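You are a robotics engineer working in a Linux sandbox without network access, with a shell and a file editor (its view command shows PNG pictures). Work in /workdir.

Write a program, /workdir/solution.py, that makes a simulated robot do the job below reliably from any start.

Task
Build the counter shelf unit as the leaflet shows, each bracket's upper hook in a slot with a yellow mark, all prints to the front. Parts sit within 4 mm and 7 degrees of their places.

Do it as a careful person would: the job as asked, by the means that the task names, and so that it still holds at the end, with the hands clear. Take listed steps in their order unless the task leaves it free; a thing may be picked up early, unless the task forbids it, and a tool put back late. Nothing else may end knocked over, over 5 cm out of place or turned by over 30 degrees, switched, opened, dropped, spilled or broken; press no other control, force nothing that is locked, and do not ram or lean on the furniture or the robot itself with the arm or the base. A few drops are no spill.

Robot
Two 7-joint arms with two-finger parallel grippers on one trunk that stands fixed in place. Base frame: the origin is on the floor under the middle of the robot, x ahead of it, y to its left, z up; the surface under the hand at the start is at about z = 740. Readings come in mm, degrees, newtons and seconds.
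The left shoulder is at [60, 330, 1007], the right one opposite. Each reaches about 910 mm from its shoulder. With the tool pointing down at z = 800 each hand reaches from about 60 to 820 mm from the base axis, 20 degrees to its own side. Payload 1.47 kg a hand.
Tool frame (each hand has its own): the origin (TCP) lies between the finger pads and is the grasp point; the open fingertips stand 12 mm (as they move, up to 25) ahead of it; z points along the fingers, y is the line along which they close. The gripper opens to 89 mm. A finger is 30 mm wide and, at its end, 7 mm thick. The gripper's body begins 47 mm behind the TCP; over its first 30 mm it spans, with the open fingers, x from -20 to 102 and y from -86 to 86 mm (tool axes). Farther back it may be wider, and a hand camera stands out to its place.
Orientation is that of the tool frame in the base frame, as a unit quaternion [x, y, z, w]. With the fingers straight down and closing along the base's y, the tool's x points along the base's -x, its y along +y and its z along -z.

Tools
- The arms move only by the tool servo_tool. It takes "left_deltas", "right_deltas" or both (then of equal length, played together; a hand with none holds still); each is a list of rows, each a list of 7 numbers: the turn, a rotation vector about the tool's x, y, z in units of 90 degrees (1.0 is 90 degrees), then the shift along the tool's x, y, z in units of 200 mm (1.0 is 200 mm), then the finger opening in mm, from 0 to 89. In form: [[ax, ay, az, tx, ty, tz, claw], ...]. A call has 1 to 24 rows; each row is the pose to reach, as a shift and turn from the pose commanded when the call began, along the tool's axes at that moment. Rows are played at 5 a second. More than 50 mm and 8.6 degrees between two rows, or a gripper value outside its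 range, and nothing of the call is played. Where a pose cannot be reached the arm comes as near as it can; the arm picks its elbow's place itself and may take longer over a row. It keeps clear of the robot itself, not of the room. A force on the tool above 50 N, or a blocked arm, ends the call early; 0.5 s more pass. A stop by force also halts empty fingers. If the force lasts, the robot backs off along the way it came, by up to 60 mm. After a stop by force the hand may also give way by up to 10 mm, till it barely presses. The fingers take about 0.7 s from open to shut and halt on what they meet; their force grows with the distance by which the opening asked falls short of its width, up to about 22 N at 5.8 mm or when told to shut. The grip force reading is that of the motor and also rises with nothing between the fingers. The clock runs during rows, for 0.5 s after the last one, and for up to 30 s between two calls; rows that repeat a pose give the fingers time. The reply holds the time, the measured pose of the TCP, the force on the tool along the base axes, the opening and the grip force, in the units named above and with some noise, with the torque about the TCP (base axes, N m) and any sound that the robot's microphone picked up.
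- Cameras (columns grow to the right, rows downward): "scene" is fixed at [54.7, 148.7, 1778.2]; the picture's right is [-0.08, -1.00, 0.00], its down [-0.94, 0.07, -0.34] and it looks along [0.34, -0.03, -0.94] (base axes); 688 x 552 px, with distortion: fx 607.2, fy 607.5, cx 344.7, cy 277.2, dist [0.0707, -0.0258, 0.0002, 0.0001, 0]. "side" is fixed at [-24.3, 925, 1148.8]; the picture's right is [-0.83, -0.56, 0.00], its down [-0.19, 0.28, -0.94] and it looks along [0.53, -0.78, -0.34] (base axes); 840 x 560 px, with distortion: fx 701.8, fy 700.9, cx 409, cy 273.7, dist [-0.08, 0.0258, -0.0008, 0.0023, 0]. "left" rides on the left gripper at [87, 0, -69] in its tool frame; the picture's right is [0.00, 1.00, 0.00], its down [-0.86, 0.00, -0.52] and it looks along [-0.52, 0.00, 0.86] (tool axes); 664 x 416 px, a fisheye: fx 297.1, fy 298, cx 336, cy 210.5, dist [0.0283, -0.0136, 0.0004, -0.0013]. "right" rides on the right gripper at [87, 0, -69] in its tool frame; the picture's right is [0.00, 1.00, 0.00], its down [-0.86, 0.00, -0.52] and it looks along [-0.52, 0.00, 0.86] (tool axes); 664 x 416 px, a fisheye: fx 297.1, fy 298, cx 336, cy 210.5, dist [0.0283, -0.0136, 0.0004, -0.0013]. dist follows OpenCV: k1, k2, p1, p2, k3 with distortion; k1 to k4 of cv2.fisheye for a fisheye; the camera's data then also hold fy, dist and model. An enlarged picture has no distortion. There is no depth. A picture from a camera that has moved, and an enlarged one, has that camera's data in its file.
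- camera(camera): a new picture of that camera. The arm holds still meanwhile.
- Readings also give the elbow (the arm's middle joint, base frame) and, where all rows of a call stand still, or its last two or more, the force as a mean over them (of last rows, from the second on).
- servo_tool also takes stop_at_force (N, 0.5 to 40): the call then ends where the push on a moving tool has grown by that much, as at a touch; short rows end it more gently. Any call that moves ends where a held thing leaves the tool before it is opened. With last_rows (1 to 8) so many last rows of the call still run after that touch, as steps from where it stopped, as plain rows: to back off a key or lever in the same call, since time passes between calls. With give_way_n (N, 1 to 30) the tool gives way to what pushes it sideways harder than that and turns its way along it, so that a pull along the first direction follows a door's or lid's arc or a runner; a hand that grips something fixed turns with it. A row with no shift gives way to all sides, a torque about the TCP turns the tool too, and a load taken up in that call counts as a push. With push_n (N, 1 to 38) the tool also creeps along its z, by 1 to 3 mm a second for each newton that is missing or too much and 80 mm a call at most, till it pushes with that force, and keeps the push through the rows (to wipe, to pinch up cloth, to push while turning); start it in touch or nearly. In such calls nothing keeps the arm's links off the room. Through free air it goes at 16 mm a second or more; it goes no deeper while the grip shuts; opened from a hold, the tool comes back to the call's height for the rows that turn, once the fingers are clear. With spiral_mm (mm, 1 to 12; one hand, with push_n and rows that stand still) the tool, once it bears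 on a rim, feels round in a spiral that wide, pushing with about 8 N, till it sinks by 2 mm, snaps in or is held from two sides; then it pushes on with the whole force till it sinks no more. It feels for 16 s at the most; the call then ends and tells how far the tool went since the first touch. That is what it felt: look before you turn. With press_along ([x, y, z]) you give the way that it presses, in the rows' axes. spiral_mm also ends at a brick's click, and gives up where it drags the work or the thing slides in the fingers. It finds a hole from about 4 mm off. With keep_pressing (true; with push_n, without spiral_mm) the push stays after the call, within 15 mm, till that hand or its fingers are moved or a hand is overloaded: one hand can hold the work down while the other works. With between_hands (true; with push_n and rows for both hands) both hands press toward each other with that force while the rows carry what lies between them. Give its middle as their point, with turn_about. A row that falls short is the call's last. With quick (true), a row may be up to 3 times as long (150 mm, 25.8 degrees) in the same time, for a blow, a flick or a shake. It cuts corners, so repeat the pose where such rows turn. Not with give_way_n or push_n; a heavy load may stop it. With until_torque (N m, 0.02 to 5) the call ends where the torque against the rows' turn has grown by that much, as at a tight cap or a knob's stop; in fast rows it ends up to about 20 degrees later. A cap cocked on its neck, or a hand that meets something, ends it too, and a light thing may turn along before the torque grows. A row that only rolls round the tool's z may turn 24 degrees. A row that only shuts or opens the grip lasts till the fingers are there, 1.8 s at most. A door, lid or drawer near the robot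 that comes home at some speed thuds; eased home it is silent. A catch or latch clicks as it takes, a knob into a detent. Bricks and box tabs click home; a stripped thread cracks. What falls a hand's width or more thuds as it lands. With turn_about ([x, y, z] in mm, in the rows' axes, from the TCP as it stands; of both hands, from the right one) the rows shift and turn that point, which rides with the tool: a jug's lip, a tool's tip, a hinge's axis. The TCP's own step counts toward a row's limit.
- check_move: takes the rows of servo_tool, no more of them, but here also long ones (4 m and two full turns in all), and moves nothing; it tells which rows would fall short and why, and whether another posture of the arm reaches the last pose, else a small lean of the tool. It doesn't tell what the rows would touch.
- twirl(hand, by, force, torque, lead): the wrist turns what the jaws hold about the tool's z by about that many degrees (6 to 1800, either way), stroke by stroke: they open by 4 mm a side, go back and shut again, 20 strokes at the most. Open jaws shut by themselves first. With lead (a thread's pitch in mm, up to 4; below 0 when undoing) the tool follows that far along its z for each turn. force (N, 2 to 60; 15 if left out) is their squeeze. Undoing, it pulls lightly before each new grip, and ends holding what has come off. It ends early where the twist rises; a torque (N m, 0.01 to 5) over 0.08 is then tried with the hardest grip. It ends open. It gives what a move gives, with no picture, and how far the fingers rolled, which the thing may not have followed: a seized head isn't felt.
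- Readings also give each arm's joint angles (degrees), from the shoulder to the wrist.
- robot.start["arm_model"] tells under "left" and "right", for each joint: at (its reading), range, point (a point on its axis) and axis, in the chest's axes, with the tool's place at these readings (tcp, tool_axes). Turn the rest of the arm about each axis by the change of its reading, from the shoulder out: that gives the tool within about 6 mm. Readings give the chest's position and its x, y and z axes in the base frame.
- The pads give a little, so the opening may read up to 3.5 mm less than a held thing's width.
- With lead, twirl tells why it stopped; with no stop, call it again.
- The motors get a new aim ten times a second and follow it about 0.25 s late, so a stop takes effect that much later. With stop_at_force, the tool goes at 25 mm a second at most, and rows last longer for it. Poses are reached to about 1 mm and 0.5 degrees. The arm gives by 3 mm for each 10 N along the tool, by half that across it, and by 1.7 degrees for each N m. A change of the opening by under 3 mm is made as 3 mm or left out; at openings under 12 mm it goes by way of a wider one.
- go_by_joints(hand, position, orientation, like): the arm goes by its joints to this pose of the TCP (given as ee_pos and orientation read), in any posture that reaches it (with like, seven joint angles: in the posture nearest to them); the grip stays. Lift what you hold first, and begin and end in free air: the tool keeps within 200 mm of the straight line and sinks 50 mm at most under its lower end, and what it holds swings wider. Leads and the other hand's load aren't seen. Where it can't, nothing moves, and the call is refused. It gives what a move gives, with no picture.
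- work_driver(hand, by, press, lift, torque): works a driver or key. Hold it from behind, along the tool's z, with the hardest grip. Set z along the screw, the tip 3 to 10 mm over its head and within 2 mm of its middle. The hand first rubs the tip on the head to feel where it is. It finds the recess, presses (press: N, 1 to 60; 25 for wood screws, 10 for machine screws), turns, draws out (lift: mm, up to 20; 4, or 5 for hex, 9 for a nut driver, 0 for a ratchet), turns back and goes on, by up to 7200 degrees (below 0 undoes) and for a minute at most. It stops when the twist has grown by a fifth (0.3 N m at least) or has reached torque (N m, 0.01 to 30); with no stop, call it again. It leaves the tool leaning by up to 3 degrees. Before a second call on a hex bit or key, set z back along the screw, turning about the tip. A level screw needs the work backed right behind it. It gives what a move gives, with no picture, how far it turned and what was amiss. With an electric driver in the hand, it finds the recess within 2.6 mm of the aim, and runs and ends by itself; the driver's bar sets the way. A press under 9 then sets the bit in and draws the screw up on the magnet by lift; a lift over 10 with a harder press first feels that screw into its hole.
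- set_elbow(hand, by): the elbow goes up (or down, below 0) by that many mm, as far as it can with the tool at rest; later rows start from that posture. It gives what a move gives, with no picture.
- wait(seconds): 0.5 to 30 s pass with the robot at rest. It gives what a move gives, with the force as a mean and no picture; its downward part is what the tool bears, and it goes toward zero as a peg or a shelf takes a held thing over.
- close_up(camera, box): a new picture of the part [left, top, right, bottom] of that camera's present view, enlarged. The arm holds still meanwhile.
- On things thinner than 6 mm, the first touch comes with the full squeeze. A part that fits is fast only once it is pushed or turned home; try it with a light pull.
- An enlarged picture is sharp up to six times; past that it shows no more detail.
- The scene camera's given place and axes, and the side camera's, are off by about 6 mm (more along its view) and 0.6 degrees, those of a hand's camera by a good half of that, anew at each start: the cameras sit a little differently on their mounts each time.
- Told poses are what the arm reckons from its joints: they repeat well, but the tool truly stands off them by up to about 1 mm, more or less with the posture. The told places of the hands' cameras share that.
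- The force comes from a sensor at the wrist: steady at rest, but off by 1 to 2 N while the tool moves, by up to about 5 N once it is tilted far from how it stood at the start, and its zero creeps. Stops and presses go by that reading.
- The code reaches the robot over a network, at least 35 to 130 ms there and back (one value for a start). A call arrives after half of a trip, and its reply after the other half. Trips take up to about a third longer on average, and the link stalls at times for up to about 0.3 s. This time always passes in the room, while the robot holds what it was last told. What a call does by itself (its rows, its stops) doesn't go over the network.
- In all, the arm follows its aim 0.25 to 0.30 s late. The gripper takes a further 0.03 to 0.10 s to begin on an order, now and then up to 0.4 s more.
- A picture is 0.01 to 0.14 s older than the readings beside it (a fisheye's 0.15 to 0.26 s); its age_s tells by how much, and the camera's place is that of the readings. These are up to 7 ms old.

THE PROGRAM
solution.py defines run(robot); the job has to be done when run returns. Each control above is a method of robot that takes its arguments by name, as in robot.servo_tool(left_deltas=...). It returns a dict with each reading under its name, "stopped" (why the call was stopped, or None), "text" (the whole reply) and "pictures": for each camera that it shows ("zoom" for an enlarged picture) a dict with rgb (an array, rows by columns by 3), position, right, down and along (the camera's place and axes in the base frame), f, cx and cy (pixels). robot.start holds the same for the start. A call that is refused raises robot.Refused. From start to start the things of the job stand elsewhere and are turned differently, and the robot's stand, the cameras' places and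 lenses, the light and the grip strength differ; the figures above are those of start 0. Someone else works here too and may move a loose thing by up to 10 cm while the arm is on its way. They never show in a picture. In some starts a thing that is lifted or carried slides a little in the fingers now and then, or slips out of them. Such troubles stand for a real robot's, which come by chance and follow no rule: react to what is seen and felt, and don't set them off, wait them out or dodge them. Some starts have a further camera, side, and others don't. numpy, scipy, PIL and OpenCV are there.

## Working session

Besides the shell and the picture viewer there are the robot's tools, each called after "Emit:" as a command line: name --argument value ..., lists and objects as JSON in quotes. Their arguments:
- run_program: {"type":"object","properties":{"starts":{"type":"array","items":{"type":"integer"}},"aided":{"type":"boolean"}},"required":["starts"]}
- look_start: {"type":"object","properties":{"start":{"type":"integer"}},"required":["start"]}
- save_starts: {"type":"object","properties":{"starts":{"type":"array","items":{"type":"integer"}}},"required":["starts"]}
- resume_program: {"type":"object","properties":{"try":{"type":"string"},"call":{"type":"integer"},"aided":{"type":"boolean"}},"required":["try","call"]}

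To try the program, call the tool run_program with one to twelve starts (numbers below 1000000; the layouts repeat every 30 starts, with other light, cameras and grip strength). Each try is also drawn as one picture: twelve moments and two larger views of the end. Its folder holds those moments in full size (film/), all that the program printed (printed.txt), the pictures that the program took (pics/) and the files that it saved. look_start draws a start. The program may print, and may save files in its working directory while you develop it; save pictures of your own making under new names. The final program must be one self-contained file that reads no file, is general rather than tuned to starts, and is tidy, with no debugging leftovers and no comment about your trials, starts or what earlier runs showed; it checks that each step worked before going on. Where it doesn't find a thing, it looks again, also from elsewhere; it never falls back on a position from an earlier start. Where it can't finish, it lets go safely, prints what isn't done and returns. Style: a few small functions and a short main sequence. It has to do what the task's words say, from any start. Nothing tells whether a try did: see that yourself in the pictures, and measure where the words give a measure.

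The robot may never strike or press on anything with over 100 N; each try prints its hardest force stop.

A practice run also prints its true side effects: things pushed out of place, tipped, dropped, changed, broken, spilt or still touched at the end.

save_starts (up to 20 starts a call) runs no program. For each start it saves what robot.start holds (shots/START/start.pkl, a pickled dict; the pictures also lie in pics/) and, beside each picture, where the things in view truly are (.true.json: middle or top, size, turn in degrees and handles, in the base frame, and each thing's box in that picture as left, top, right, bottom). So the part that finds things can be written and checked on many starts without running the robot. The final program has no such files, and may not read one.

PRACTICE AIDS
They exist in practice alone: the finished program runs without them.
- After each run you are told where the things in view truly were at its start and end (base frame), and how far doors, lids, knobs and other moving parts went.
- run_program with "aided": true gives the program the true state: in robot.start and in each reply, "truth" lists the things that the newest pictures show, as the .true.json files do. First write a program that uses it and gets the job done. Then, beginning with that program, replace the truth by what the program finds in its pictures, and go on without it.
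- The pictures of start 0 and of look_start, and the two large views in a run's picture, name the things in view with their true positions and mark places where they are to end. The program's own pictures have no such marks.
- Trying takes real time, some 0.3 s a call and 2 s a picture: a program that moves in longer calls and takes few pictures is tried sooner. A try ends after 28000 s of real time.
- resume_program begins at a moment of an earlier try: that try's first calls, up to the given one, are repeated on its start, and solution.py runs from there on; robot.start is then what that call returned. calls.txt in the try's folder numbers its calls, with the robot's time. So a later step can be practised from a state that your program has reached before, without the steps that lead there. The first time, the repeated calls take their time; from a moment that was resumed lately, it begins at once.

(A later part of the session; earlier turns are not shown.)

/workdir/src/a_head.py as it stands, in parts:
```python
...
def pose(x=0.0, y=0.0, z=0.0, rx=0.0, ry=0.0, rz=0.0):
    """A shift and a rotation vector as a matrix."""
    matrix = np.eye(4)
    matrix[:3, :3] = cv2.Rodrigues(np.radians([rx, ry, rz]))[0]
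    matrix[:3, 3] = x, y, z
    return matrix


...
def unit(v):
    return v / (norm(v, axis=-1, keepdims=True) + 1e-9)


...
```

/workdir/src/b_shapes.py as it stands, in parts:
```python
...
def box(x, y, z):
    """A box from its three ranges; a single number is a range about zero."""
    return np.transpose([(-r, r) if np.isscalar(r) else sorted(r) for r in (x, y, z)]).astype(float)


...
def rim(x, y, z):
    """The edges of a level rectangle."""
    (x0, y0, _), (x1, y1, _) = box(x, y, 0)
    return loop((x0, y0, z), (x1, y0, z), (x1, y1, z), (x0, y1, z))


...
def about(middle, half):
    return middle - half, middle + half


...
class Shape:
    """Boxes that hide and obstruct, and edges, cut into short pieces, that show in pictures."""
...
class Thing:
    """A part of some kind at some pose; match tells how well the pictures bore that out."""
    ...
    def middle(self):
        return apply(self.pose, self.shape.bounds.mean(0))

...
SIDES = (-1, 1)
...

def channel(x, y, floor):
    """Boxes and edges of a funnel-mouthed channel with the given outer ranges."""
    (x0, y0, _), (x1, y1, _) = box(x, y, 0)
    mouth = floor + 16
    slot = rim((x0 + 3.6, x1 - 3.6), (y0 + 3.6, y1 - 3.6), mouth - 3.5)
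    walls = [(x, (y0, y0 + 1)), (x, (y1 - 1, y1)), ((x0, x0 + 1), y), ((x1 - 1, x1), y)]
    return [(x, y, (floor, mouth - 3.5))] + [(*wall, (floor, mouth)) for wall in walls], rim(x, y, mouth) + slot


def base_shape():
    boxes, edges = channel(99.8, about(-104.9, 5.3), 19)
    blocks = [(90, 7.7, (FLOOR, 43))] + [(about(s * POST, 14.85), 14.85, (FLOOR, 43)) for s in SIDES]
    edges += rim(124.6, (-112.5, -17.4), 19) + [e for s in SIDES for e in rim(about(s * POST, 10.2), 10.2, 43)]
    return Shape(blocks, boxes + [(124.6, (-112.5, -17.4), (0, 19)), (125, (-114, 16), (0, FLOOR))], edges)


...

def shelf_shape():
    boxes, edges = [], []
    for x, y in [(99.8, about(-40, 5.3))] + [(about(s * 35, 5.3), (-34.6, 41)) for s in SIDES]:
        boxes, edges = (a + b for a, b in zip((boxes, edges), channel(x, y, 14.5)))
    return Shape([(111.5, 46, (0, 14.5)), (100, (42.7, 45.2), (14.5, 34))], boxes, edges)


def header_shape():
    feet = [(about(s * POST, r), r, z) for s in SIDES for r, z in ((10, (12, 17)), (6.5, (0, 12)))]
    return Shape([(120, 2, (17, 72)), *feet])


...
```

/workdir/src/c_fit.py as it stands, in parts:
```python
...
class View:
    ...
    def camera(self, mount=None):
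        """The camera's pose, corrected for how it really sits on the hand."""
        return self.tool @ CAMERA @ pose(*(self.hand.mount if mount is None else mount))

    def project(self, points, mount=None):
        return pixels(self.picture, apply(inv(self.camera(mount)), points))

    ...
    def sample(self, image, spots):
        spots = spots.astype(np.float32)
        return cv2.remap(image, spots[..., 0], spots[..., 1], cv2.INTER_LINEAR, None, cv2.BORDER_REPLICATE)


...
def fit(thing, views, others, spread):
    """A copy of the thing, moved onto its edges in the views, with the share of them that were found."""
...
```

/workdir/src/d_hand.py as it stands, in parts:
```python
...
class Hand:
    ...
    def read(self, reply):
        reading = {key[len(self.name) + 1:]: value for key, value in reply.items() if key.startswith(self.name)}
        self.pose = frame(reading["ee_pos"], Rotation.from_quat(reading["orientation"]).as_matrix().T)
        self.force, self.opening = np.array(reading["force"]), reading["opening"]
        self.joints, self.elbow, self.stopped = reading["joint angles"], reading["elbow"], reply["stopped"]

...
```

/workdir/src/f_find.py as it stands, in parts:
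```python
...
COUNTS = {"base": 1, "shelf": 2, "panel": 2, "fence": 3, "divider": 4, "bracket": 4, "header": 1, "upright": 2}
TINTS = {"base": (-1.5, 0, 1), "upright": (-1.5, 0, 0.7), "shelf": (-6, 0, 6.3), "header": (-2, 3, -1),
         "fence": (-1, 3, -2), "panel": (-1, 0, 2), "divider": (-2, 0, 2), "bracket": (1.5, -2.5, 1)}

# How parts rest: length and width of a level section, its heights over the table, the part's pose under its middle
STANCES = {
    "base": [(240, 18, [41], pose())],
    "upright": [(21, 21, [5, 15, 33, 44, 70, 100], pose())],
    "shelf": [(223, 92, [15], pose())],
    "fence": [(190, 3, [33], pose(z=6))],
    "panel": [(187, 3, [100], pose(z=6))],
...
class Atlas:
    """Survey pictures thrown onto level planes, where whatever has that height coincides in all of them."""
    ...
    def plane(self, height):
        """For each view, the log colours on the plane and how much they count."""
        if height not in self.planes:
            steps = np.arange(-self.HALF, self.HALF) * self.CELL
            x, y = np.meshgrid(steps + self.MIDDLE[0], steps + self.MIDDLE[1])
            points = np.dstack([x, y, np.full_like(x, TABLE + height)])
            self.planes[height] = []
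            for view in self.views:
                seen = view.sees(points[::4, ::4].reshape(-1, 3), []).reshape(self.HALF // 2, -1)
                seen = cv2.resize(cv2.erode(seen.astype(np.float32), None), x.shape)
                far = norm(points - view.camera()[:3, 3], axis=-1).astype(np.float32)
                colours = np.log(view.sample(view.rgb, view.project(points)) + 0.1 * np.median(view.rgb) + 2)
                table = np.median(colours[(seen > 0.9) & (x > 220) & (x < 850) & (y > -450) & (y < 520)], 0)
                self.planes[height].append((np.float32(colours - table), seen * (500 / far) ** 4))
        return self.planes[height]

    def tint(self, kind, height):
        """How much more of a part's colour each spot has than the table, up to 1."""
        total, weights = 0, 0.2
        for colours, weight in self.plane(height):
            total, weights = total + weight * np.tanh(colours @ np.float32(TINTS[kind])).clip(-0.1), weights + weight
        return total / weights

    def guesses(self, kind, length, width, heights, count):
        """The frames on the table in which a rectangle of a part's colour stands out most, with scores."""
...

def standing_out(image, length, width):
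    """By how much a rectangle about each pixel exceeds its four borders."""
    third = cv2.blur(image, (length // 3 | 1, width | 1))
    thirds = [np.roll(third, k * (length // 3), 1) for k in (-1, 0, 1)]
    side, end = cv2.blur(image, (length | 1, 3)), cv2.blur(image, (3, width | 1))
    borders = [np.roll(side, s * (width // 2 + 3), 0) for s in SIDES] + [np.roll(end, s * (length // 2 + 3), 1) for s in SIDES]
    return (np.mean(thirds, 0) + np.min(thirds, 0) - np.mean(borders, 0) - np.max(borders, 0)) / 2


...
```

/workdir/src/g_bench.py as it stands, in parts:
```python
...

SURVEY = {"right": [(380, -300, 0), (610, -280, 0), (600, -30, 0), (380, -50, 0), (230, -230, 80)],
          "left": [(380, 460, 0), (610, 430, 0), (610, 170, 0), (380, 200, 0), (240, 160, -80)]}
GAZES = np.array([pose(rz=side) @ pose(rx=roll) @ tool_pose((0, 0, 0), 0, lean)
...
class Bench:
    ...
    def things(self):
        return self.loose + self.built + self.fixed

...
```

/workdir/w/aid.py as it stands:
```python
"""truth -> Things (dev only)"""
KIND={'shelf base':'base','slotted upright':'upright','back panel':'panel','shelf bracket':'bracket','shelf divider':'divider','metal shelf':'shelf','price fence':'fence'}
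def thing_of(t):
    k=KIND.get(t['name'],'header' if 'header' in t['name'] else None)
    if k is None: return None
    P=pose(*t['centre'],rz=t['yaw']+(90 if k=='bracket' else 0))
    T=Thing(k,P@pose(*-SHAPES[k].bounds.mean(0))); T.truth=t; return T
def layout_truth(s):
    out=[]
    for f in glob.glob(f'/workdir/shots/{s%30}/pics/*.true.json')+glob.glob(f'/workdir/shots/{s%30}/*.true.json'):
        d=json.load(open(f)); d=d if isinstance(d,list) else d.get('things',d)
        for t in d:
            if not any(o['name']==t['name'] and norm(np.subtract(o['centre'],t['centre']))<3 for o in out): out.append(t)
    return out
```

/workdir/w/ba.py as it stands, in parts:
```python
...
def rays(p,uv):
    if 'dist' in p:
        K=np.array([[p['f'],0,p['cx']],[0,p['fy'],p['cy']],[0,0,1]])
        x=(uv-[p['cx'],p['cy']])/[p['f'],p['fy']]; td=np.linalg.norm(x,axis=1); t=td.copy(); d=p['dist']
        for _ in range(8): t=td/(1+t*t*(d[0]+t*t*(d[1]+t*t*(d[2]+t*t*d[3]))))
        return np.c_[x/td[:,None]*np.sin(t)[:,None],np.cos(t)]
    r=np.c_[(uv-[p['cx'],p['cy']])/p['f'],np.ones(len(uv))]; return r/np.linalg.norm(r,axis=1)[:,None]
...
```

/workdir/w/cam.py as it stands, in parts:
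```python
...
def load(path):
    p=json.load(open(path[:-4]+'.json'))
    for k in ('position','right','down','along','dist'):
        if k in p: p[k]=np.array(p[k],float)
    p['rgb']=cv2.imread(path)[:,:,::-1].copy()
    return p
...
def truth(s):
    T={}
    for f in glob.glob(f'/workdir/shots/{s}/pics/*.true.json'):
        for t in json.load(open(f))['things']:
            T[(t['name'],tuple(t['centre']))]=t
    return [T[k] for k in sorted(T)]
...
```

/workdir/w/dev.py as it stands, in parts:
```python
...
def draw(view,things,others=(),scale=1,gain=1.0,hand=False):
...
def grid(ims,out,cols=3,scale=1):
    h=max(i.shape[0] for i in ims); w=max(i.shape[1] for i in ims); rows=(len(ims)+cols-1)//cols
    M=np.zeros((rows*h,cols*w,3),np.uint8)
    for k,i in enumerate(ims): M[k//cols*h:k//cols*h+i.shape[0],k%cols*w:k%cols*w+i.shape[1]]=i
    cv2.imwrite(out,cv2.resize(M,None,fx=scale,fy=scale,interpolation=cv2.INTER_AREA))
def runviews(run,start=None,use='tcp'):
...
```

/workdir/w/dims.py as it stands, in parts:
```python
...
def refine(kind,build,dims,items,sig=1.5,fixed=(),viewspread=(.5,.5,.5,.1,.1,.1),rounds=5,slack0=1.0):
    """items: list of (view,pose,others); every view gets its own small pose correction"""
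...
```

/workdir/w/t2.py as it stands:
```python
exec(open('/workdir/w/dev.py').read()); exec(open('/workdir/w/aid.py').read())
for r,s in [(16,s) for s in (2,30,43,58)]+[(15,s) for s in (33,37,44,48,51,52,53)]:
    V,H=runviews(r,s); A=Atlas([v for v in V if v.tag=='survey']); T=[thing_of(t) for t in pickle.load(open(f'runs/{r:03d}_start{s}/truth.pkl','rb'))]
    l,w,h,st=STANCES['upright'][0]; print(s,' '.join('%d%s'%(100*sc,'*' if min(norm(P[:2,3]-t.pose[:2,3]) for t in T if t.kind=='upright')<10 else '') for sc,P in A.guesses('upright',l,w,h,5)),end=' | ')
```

View /workdir/pics/t.png

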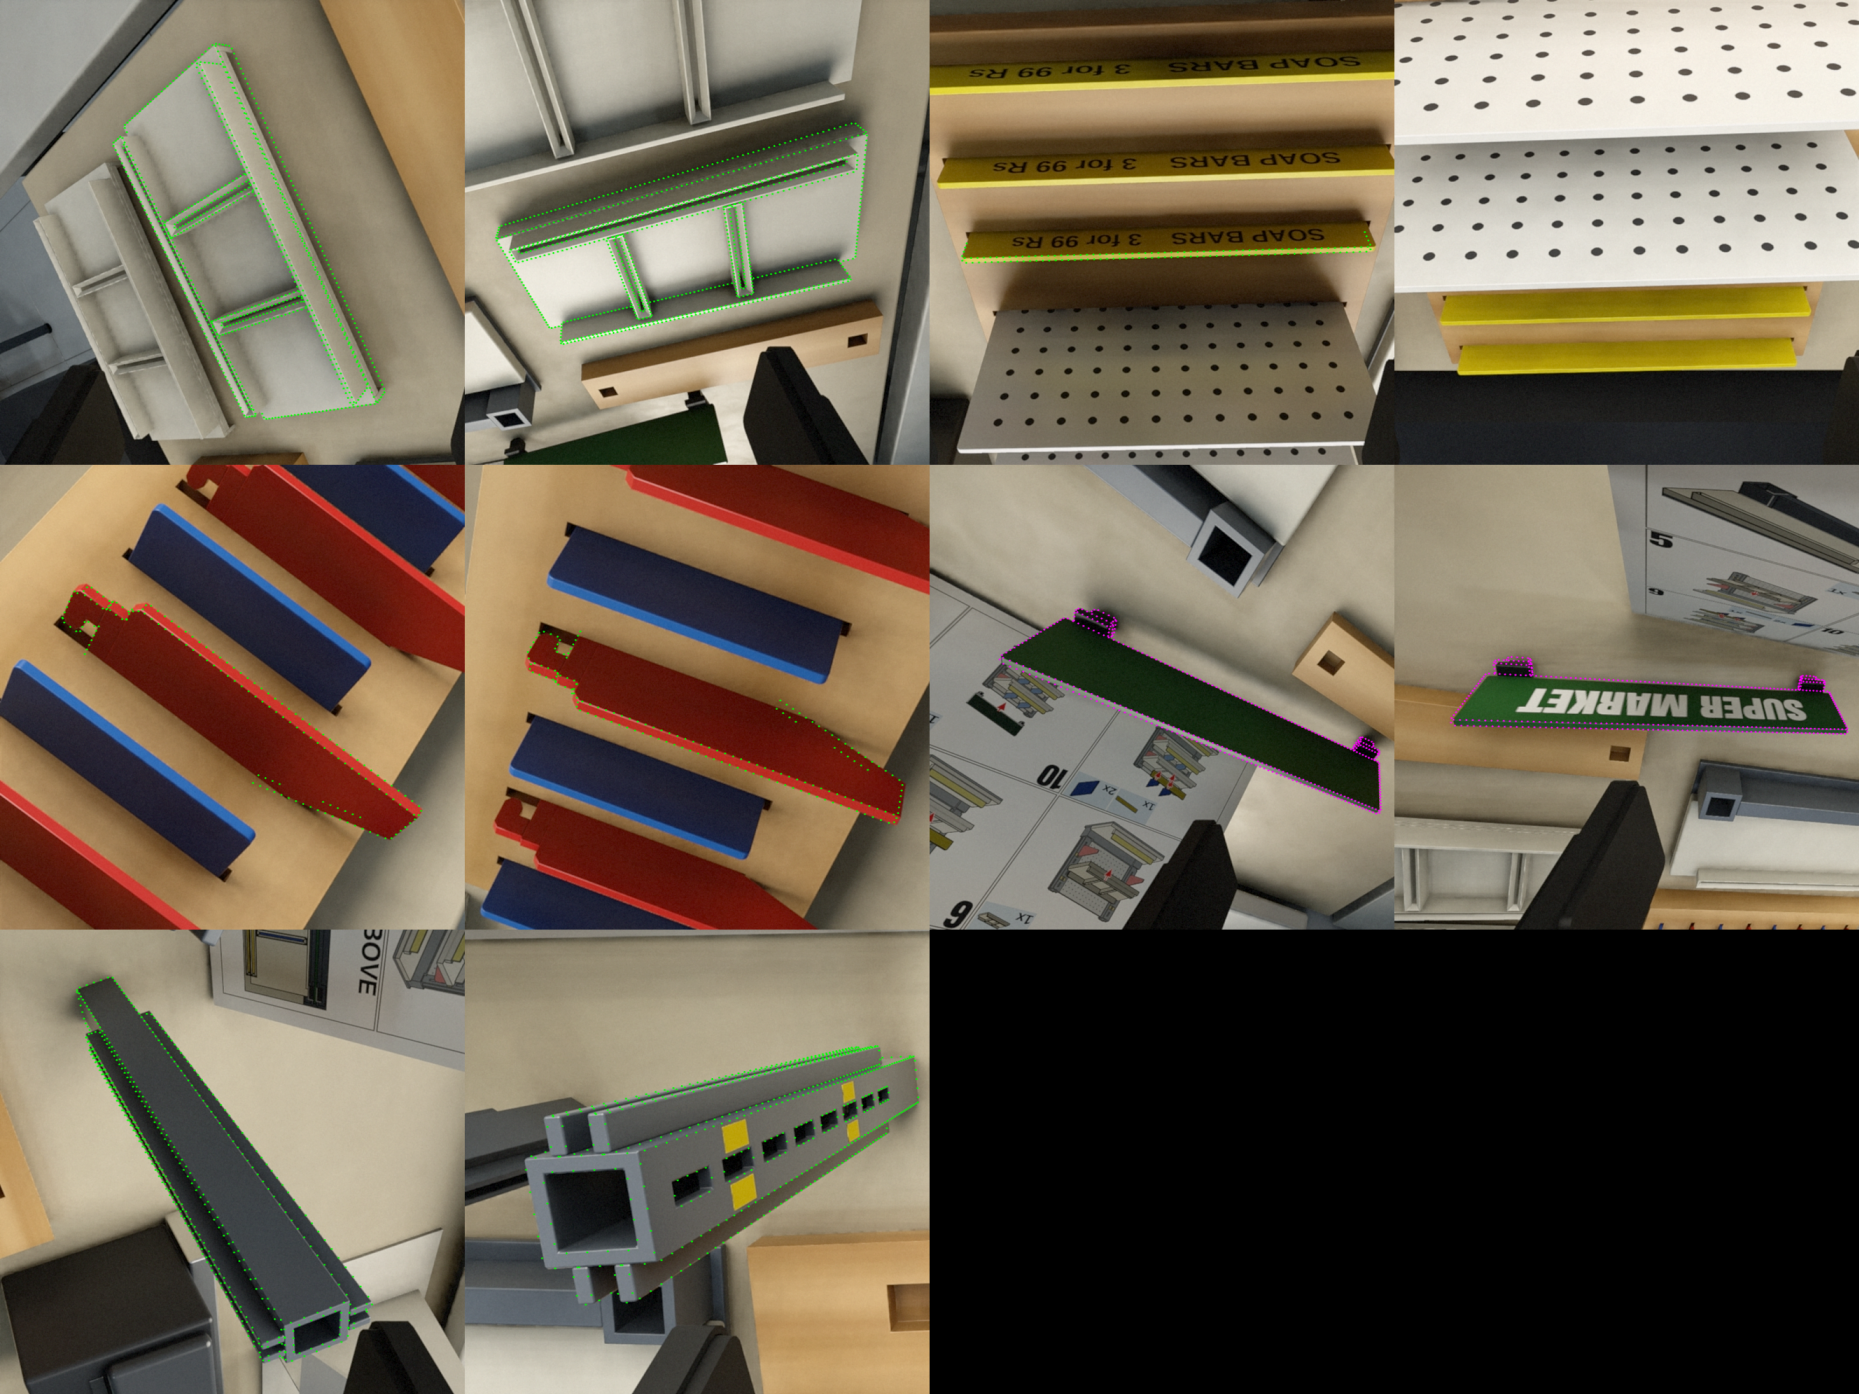

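```bash
cd /workdir; sed -i 's/\[5, 15, 33, 44, 70, 100\]/[15, 33, 44, 70, 100, 150, 200]/' src/f_find.py; python3 - <<'E'
s=open('src/f_find.py').read()
s=s.replace('''    return (np.mean(thirds, 0) + np.min(thirds, 0) - np.mean(borders, 0) - np.max(borders, 0)) / 2''','''    worst = np.sort(borders, 0)[-2 if length == width else -1]
    return (np.mean(thirds, 0) + np.min(thirds, 0) - np.mean(borders, 0) - worst) / 2''')
open('src/f_find.py','w').write(s)
E
python3 w/t2.py; cat > w/d_shelf.py <<'E'
from dims import *
import dims as D, dev
items=[]
for s in (2,30,58,43):
    V,H=runviews(16,s); K=[Thing(k,p) for k,p in pickle.load(open(f'runs/016_start{s}/things.pkl','rb'))]
    exec(open('/workdir/w/aid.py').read())
    T=[thing_of(t) for t in pickle.load(open(f'runs/016_start{s}/truth.pkl','rb'))]
    for n,m in pickle.load(open(f'pics/m{s}.pkl','rb')).items(): H[n].mount=m
    for i,t in enumerate(K[:2]):
        u=min([u for u in T if u.kind=='shelf'],key=lambda u:norm(u.middle()-t.middle()))
        for v in [v for v in V if v.tag=='in%d'%i]:
            O=[x for x in T if x is not u]; items.append((v,fit(u,[v],O,(1.5,1.5,.3,.05,.05,.5)).pose,O))
def build(X,y0,y1,zd,cx,c0,c1,cz,r0,r1,ry,rz,wx,w0,w1,wz,fw,fd):
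    edges=[]; boxes=[]
    for x,y,z in [(cx,(c0,c1),cz),((r0,r1),(c1,ry),rz),((-r1,-r0),(c1,ry),rz)]:
        (x0,ya,_),(x1,yb,_)=box(x,y,0)
        edges+=rim(x,y,z)+rim((x0+fw,x1-fw),(ya+fw,yb-fw),z-fd)+rim(x,y,zd)
        boxes+=[(x,y,(zd,z-fd))]+[(*w,(zd,z)) for w in [(x,(ya,ya+1)),(x,(yb-1,yb)),((x0,x0+1),y),((x1-1,x1),y)]]
    return [(X,(y0,y1),(0,zd)),(wx,(w0,w1),(zd,wz))],boxes,edges
d=dict(X=111.5,y0=-46,y1=46,zd=14.5,cx=99.8,c0=-45.3,c1=-34.7,cz=30.5,r0=29.7,r1=40.3,ry=41,rz=30.5,wx=100,w0=42.7,w1=45.2,wz=34,fw=3.6,fd=3.5)
d,P=refine('shelf',build,d,items,viewspread=(.7,.7,.5,.1,.1,.3),slack0=1.5)
ims=[draw(items[k][0],[Thing('shelf',P[k])],items[k][2],scale=1.5,gain=1.2) for k in (0,1)]
grid(ims,'pics/t.png',cols=2)
E
echo; cd /workdir; python3 w/d_shelf.py
```

```text
2 31* 29* 25 20 19 | 30 26* 25* 23 17 14 | 43 35* 25 17 16 15 | 58 37* 25* 17 17 17 | 33 30 29* 18 17 16 | 37 31* 31 29* 23 22 | 44 38* 23 23 22 21* | 48 37* 32* 29 19 15 | 51 32* 27* 24 17 17 | 52 30* 29 26 23* 21 | 53 33* 31* 26 24 24 | 
X=111.36(0.12) y0=-45.75(0.23) y1=45.87(0.22) zd=14.66(0.18) cx=99.78(0.30) c0=-45.69(0.20) c1=-36.10(0.20) cz=29.91(0.19) r0=29.99(0.07) r1=40.08(0.09) ry=41.09(0.43) rz=30.09(0.30) wx=99.87(0.22) w0=42.88(0.20) w1=45.98(0.20) wz=33.81(0.19) fw=3.34(0.06) fd=2.92(0.12)
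match [0.62 0.61 0.64 0.64 0.67 0.69 0.67 0.62 0.65 0.66 0.65 0.67 0.59 0.59 0.61]
```

View /workdir/pics/t.png

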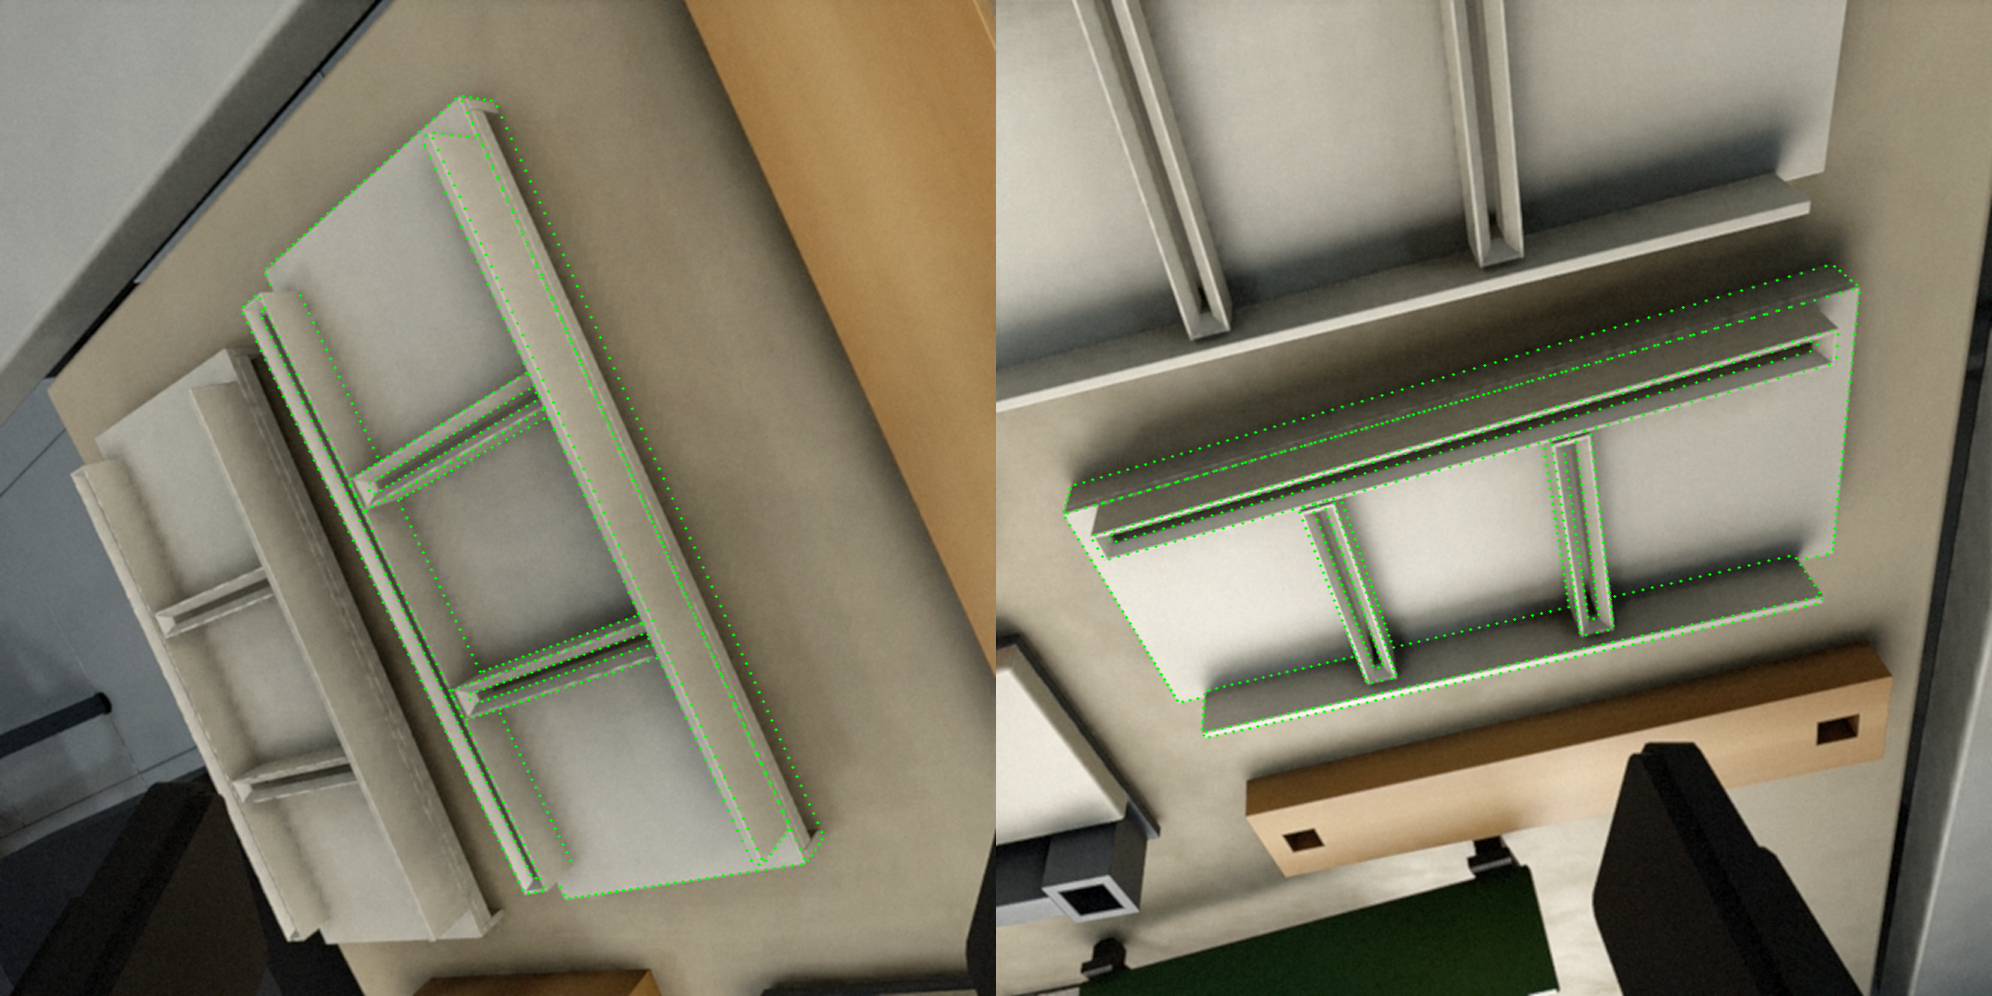

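```bash
cd /workdir; python3 - <<'E'
s=open('src/b_shapes.py').read()
a=s.index('def channel('); b=s.index('def base_shape')
s=s[:a]+'''def channel(x, y, floor):
    """Boxes and edges of a funnel-mouthed channel with the given outer ranges."""
    (x0, y0, _), (x1, y1, _) = box(x, y, 0)
    mouth = floor + 15.6
    slot = rim((x0 + 3.4, x1 - 3.4), (y0 + 3.4, y1 - 3.4), mouth - 3)
    walls = [(x, (y0, y0 + 1)), (x, (y1 - 1, y1)), ((x0, x0 + 1), y), ((x1 - 1, x1), y)]
    return [(x, y, (floor, mouth - 3))] + [(*wall, (floor, mouth)) for wall in walls], rim(x, y, mouth) + slot


'''+s[b:]
a=s.index('def shelf_shape('); b=s.index('def header_shape')
s=s[:a]+'''def shelf_shape():
    boxes, edges = [(111.4, 45.8, (0, 12))], []
    for x, y in [(99.8, (-45.8, -36))] + [(about(s * 35, 5.05), (-36, 41)) for s in SIDES]:
        boxes, edges = (a + b for a, b in zip((boxes, edges), channel(x, y, 14.5)))
    edges += [((s * 111.4, -45.8, 0), (s * 111.4, 45.8, 0)) for s in SIDES] + rim(111.4, 45.8, 14.6)
    return Shape([(99.9, (42.9, 45.9), (14.6, 33.8))], boxes + [(111.4, 45.8, (12, 14.6))], edges)


'''+s[b:]
s=s.replace("boxes, edges = [(111.4, 45.8, (0, 12))], []","boxes, edges = [(111.4, 45.8, (0, 14.6))], []").replace("boxes + [(111.4, 45.8, (12, 14.6))], edges","boxes, edges")
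s=s.replace("channel(99.8, about(-104.9, 5.3), 19)","channel(99.8, about(-104.9, 5.15), 19.2)")
open('src/b_shapes.py','w').write(s)
E
cat > w/t2.py <<'E'
exec(open('/workdir/w/dev.py').read()); exec(open('/workdir/w/aid.py').read())
ims=[]
for r,s in [(16,43),(15,33),(15,52)]:
    V,H=runviews(r,s); A=Atlas([v for v in V if v.tag=='survey']); T=[thing_of(t) for t in pickle.load(open(f'runs/{r:03d}_start{s}/truth.pkl','rb'))]
    l,w,h,st=STANCES['upright'][0]; print(s,[(int(100*sc),P[:2,3].round()) for sc,P in A.guesses('upright',l,w,h,4)],[t.pose[:2,3] for t in T if t.kind=='upright'])
    for hs in (h,[100,150,200,230]):
        m=np.mean([A.tint('upright',x) for x in hs],0); ims.append(cv2.cvtColor(np.uint8((m+.1)*230),cv2.COLOR_GRAY2BGR).transpose(1,0,2)[::-1,::-1][120:340,120:400].copy())
grid(ims,'pics/t.png',cols=2,scale=1.5)
E
python3 w/t2.py
```

```text
43 [(35, array([621., -73.])), (25, array([ 400., -342.])), (17, array([418., 122.])), (16, array([ 436., -419.]))] [array([622., -70.]), array([ 242., -142.])]
33 [(30, array([ 448., -333.])), (29, array([674., -46.])), (18, array([ 677., -280.])), (17, array([480., 133.]))] [array([674., -49.]), array([ 290., -128.])]
52 [(30, array([660.,  15.])), (29, array([ 440., -327.])), (26, array([ 402., -250.])), (23, array([602., -50.]))] [array([659.,  12.]), array([602., -58.])]
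```

View /workdir/pics/t.png

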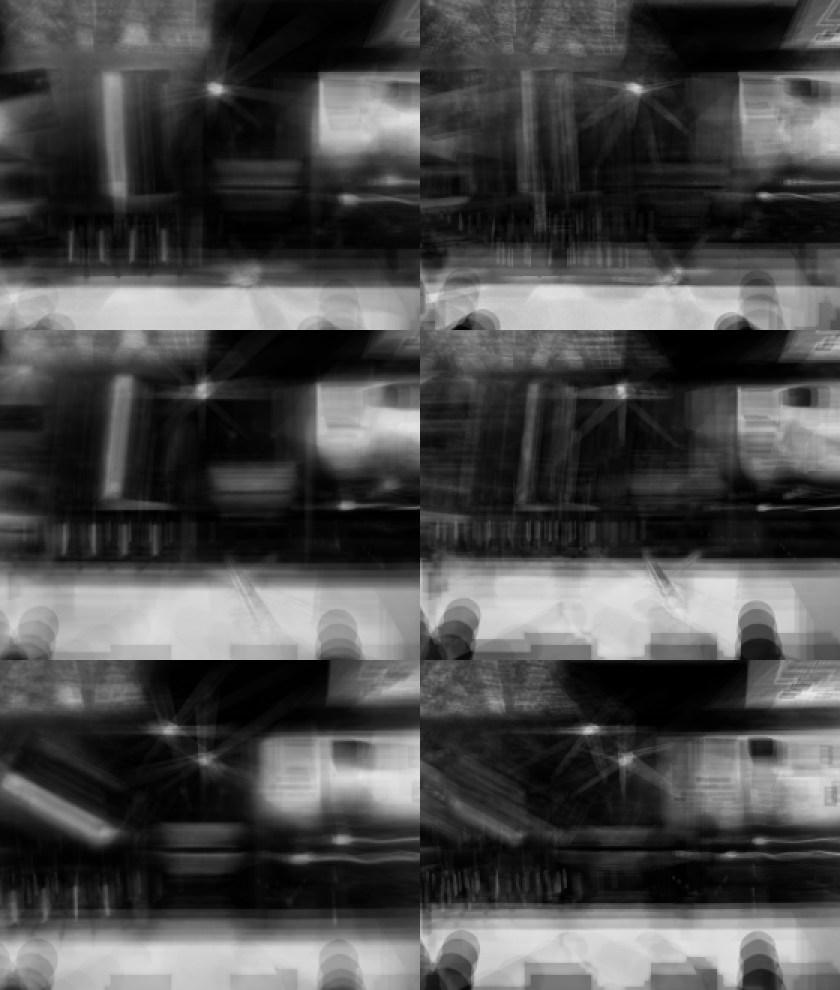

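```bash
cd /workdir; cat > w/t2.py <<'E'
exec(open('/workdir/w/dev.py').read()); exec(open('/workdir/w/aid.py').read())
R={}
for r,s in [(16,s) for s in (2,30,43,58)]+[(15,s) for s in (33,37,43,44,48,51,52,53)]:
    V,H=runviews(r,s); A=Atlas([v for v in V if v.tag=='survey']); T=[thing_of(t) for t in pickle.load(open(f'runs/{r:03d}_start{s}/truth.pkl','rb'))]
    for tint in ((-1.5,0,.7),(-.8,0,0),(-.7,0,-.2),(-.4,0,0)):
      TINTS['upright']=tint
      for h in ([5,15],[15,33,44],[15,33,44,70,100,150,200]):
        G=A.guesses('upright',21,21,h,12)
        R.setdefault((tint,tuple(h)),[]).extend([next((i for i,(sc,P) in enumerate(G) if norm(P[:2,3]-t.pose[:2,3])<12),99) for t in T if t.kind=='upright'])
for k,v in R.items(): print(k,v)
E
python3 w/t2.py
```

```text
((-1.5, 0, 0.7), (5, 15)) [4, 5, 99, 6, 1, 99, 99, 9, 2, 3, 2, 3, 1, 5, 1, 8, 5, 4, 7, 6, 3, 9, 3, 1]
((-1.5, 0, 0.7), (15, 33, 44)) [7, 3, 99, 0, 0, 99, 7, 1, 4, 99, 7, 5, 1, 99, 1, 9, 9, 2, 6, 7, 6, 11, 3, 4]
((-1.5, 0, 0.7), (15, 33, 44, 70, 100, 150, 200)) [1, 0, 1, 0, 0, 99, 1, 0, 1, 99, 2, 0, 0, 99, 0, 4, 1, 0, 0, 1, 0, 3, 0, 1]
((-0.8, 0, 0), (5, 15)) [4, 5, 99, 10, 1, 99, 99, 7, 5, 6, 2, 4, 1, 99, 2, 99, 7, 6, 10, 9, 4, 8, 9, 5]
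((-0.8, 0, 0), (15, 33, 44)) [5, 3, 11, 1, 0, 99, 11, 2, 4, 99, 5, 4, 0, 99, 0, 99, 3, 2, 4, 6, 7, 9, 5, 6]
((-0.8, 0, 0), (15, 33, 44, 70, 100, 150, 200)) [1, 0, 1, 0, 0, 99, 1, 0, 0, 99, 1, 0, 0, 99, 0, 5, 1, 0, 0, 1, 0, 2, 0, 1]
((-0.7, 0, -0.2), (5, 15)) [3, 7, 99, 9, 3, 99, 99, 7, 4, 99, 3, 5, 3, 99, 2, 99, 7, 6, 10, 8, 5, 6, 11, 5]
((-0.7, 0, -0.2), (15, 33, 44)) [4, 3, 99, 4, 0, 99, 99, 2, 4, 99, 4, 5, 0, 99, 0, 99, 3, 4, 7, 9, 5, 9, 5, 6]
((-0.7, 0, -0.2), (15, 33, 44, 70, 100, 150, 200)) [0, 1, 1, 0, 0, 99, 1, 0, 0, 99, 1, 0, 0, 99, 0, 7, 1, 0, 0, 1, 0, 2, 0, 1]
((-0.4, 0, 0), (5, 15)) [5, 4, 99, 99, 2, 99, 10, 9, 7, 9, 3, 6, 2, 99, 3, 99, 7, 6, 10, 99, 6, 9, 99, 10]
((-0.4, 0, 0), (15, 33, 44)) [5, 4, 99, 2, 2, 99, 9, 4, 8, 99, 5, 4, 2, 99, 3, 99, 4, 3, 5, 7, 8, 10, 6, 9]
((-0.4, 0, 0), (15, 33, 44, 70, 100, 150, 200)) [1, 0, 1, 0, 0, 99, 1, 0, 0, 99, 2, 0, 0, 99, 0, 4, 1, 0, 0, 1, 0, 2, 0, 1]
```

```bash
cd /workdir; python3 - <<'E'
s=open('src/f_find.py').read()
a=s.index('                far = norm(points'); b=s.index('        return self.planes[height]')
s=s[:a]+'''                rays = np.float32(points - view.camera()[:3, 3])
                colours = np.float32(np.log(view.sample(view.rgb, view.project(points)) + 0.1 * np.median(view.rgb) + 2))
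                colours -= np.median(colours[(seen > 0.9) & (x > 220) & (x < 850) & (y > -450) & (y < 520)], 0)
                self.planes[height].append((np.dstack([colours, streaks(colours, rays)]), seen * (500 / norm(rays, axis=-1)) ** 4))
'''+s[b:]
s=s.replace('''def standing_out(''','''def streaks(colours, rays):
    """Upright edges point to the spot under the camera: how far the edges about each pixel do so."""
    (dy, dx), (x, y) = np.gradient(colours.mean(2)), np.moveaxis(unit(rays[..., :2]), -1, 0)
    across, along = (cv2.blur(np.abs(change), (7, 7)) for change in (dx * y - dy * x, dx * x + dy * y))
    return (across - along) / (across + along + 0.02)


def standing_out(''')
s=s.replace('''        """For each view, the log colours on the plane and how much they count."""''','''        """For each view, the plane's log colours (less the table's) and streaks, and how much they count."""''')
a=s.index('TINTS = {'); b=s.index('# How parts rest')
s=s[:a]+'''TINTS = {"base": (-1.5, 0, 1, 0), "upright": (-0.2, 0, 0, 1), "shelf": (-6, 0, 6.3, 0), "header": (-2, 3, -1, 0),
         "fence": (-1, 3, -2, 0), "panel": (-1, 0, 2, 0), "divider": (-2, 0, 2, 0), "bracket": (1.5, -2.5, 1, 0)}

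'''+s[b:]
open('src/f_find.py','w').write(s)
E
sed -i 's/for tint in .*/for tint in ((0,0,0,1),(-.2,0,0,1),(-.5,0,0,1),(-.2,0,0,2)):/; s/for h in (.*/for h in ([15,44,70,100,150,200],):/; s/for r,s in/for r,s in/' w/t2.py; python3 w/t2.py
```

```text
((0, 0, 0, 1), (15, 44, 70, 100, 150, 200)) [99, 99, 99, 99, 99, 99, 99, 99, 99, 99, 99, 99, 99, 99, 99, 99, 99, 11, 99, 99, 99, 99, 99, 99]
((-0.2, 0, 0, 1), (15, 44, 70, 100, 150, 200)) [99, 99, 99, 99, 99, 99, 99, 99, 99, 99, 99, 99, 99, 99, 99, 99, 99, 0, 11, 99, 99, 99, 99, 99]
((-0.5, 0, 0, 1), (15, 44, 70, 100, 150, 200)) [1, 2, 1, 0, 0, 99, 99, 0, 99, 99, 1, 0, 0, 99, 0, 99, 1, 0, 99, 3, 0, 3, 5, 99]
((-0.2, 0, 0, 2), (15, 44, 70, 100, 150, 200)) [99, 99, 99, 99, 99, 99, 99, 99, 99, 99, 99, 99, 99, 99, 99, 99, 99, 1, 99, 99, 99, 99, 99, 99]
```

```bash
cd /workdir; cat > w/t3.py <<'E'
exec(open('/workdir/w/dev.py').read()); exec(open('/workdir/w/aid.py').read())
ims=[]
for r,s in [(16,43),(15,33)]:
    V,H=runviews(r,s); A=Atlas([v for v in V if v.tag=='survey'])
    TINTS['upright']=(0,0,0,1)
    m=np.mean([A.tint('upright',x) for x in (15,44,70,100,150,200)],0); ims.append(cv2.cvtColor(np.uint8(((m+.1)*400).clip(0,255)),cv2.COLOR_GRAY2BGR).transpose(1,0,2)[::-1,::-1][120:340,120:400].copy())
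    m=A.plane(100)[3][0][...,3]; ims.append(cv2.cvtColor(np.uint8((m+1)*127),cv2.COLOR_GRAY2BGR).transpose(1,0,2)[::-1,::-1][120:340,120:400].copy())
grid(ims,'pics/t.png',cols=2,scale=1.5)
E
python3 w/t3.py
```

```text
(no output)
```

View /workdir/pics/t.png

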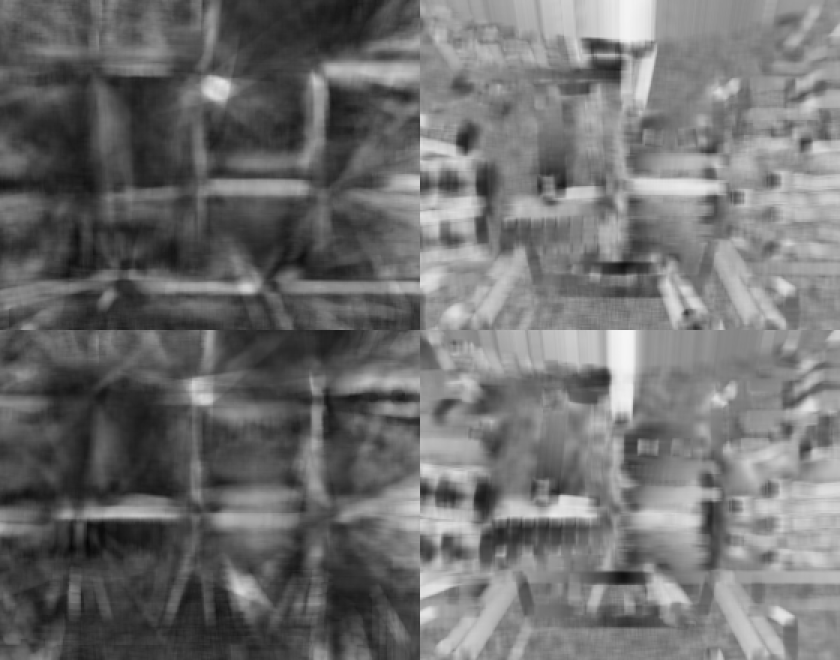

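```bash
cd /workdir; python3 - <<'E'
s=open('src/f_find.py').read()
a=s.index('def streaks('); b=s.index('def standing_out(')
s=s[:a]+s[b:]
a=s.index('                rays = np.float32'); b=s.index('        return self.planes[height]')
s=s[:a]+'''                far = np.float32(norm(points - view.camera()[:3, 3], axis=-1))
                colours = np.float32(np.log(view.sample(view.rgb, view.project(points)) + 0.1 * np.median(view.rgb) + 2))
                colours -= np.median(colours[(seen > 0.9) & (x > 220) & (x < 850) & (y > -450) & (y < 520)], 0)
                light = cv2.blur(np.float32(colours[..., 0] > -0.5), (31, 31))
                self.planes[height].append((colours, seen * (0.1 + light) ** 3 * (500 / far) ** 4))
'''+s[b:]
s=s.replace('''"""For each view, the plane's log colours (less the table's) and streaks, and how much they count."""''','''"""For each view, the plane's log colours less the table's, and their weight: near and light counts most."""''')
a=s.index('TINTS = {'); b=s.index('# How parts rest')
s=s[:a]+'''TINTS = {"base": (-1.5, 0, 1), "upright": (-1.5, 0, 0.7), "shelf": (-6, 0, 6.3), "header": (-2, 3, -1),
         "fence": (-1, 3, -2), "panel": (-1, 0, 2), "divider": (-2, 0, 2), "bracket": (1.5, -2.5, 1)}

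'''+s[b:]
open('src/f_find.py','w').write(s)
E
sed -i 's/for tint in .*/for tint in ((-1.5,0,.7),(-1,0,.2)):/; s/for h in (.*/for h in ([15,44,70,100,150,200],[5,15,33,44,70,100]):/' w/t2.py; python3 w/t2.py; sed -i 's/(230, -230, 80)/(170, -170, 60)/; s/(240, 160, -80)/(170, 130, -60)/' src/g_bench.py
```

```text
((-1.5, 0, 0.7), (15, 44, 70, 100, 150, 200)) [1, 0, 1, 0, 0, 99, 1, 0, 1, 99, 2, 0, 0, 99, 0, 1, 1, 0, 0, 1, 0, 3, 1, 0]
((-1.5, 0, 0.7), (5, 15, 33, 44, 70, 100)) [3, 0, 2, 1, 0, 99, 5, 0, 1, 99, 2, 1, 1, 99, 0, 3, 2, 1, 1, 2, 3, 5, 2, 1]
((-1, 0, 0.2), (15, 44, 70, 100, 150, 200)) [1, 0, 1, 0, 0, 99, 1, 0, 0, 99, 1, 0, 0, 99, 0, 4, 1, 0, 0, 1, 0, 2, 1, 0]
((-1, 0, 0.2), (5, 15, 33, 44, 70, 100)) [4, 0, 99, 0, 0, 99, 5, 0, 1, 99, 2, 0, 1, 99, 0, 11, 2, 0, 0, 2, 2, 7, 2, 1]
```

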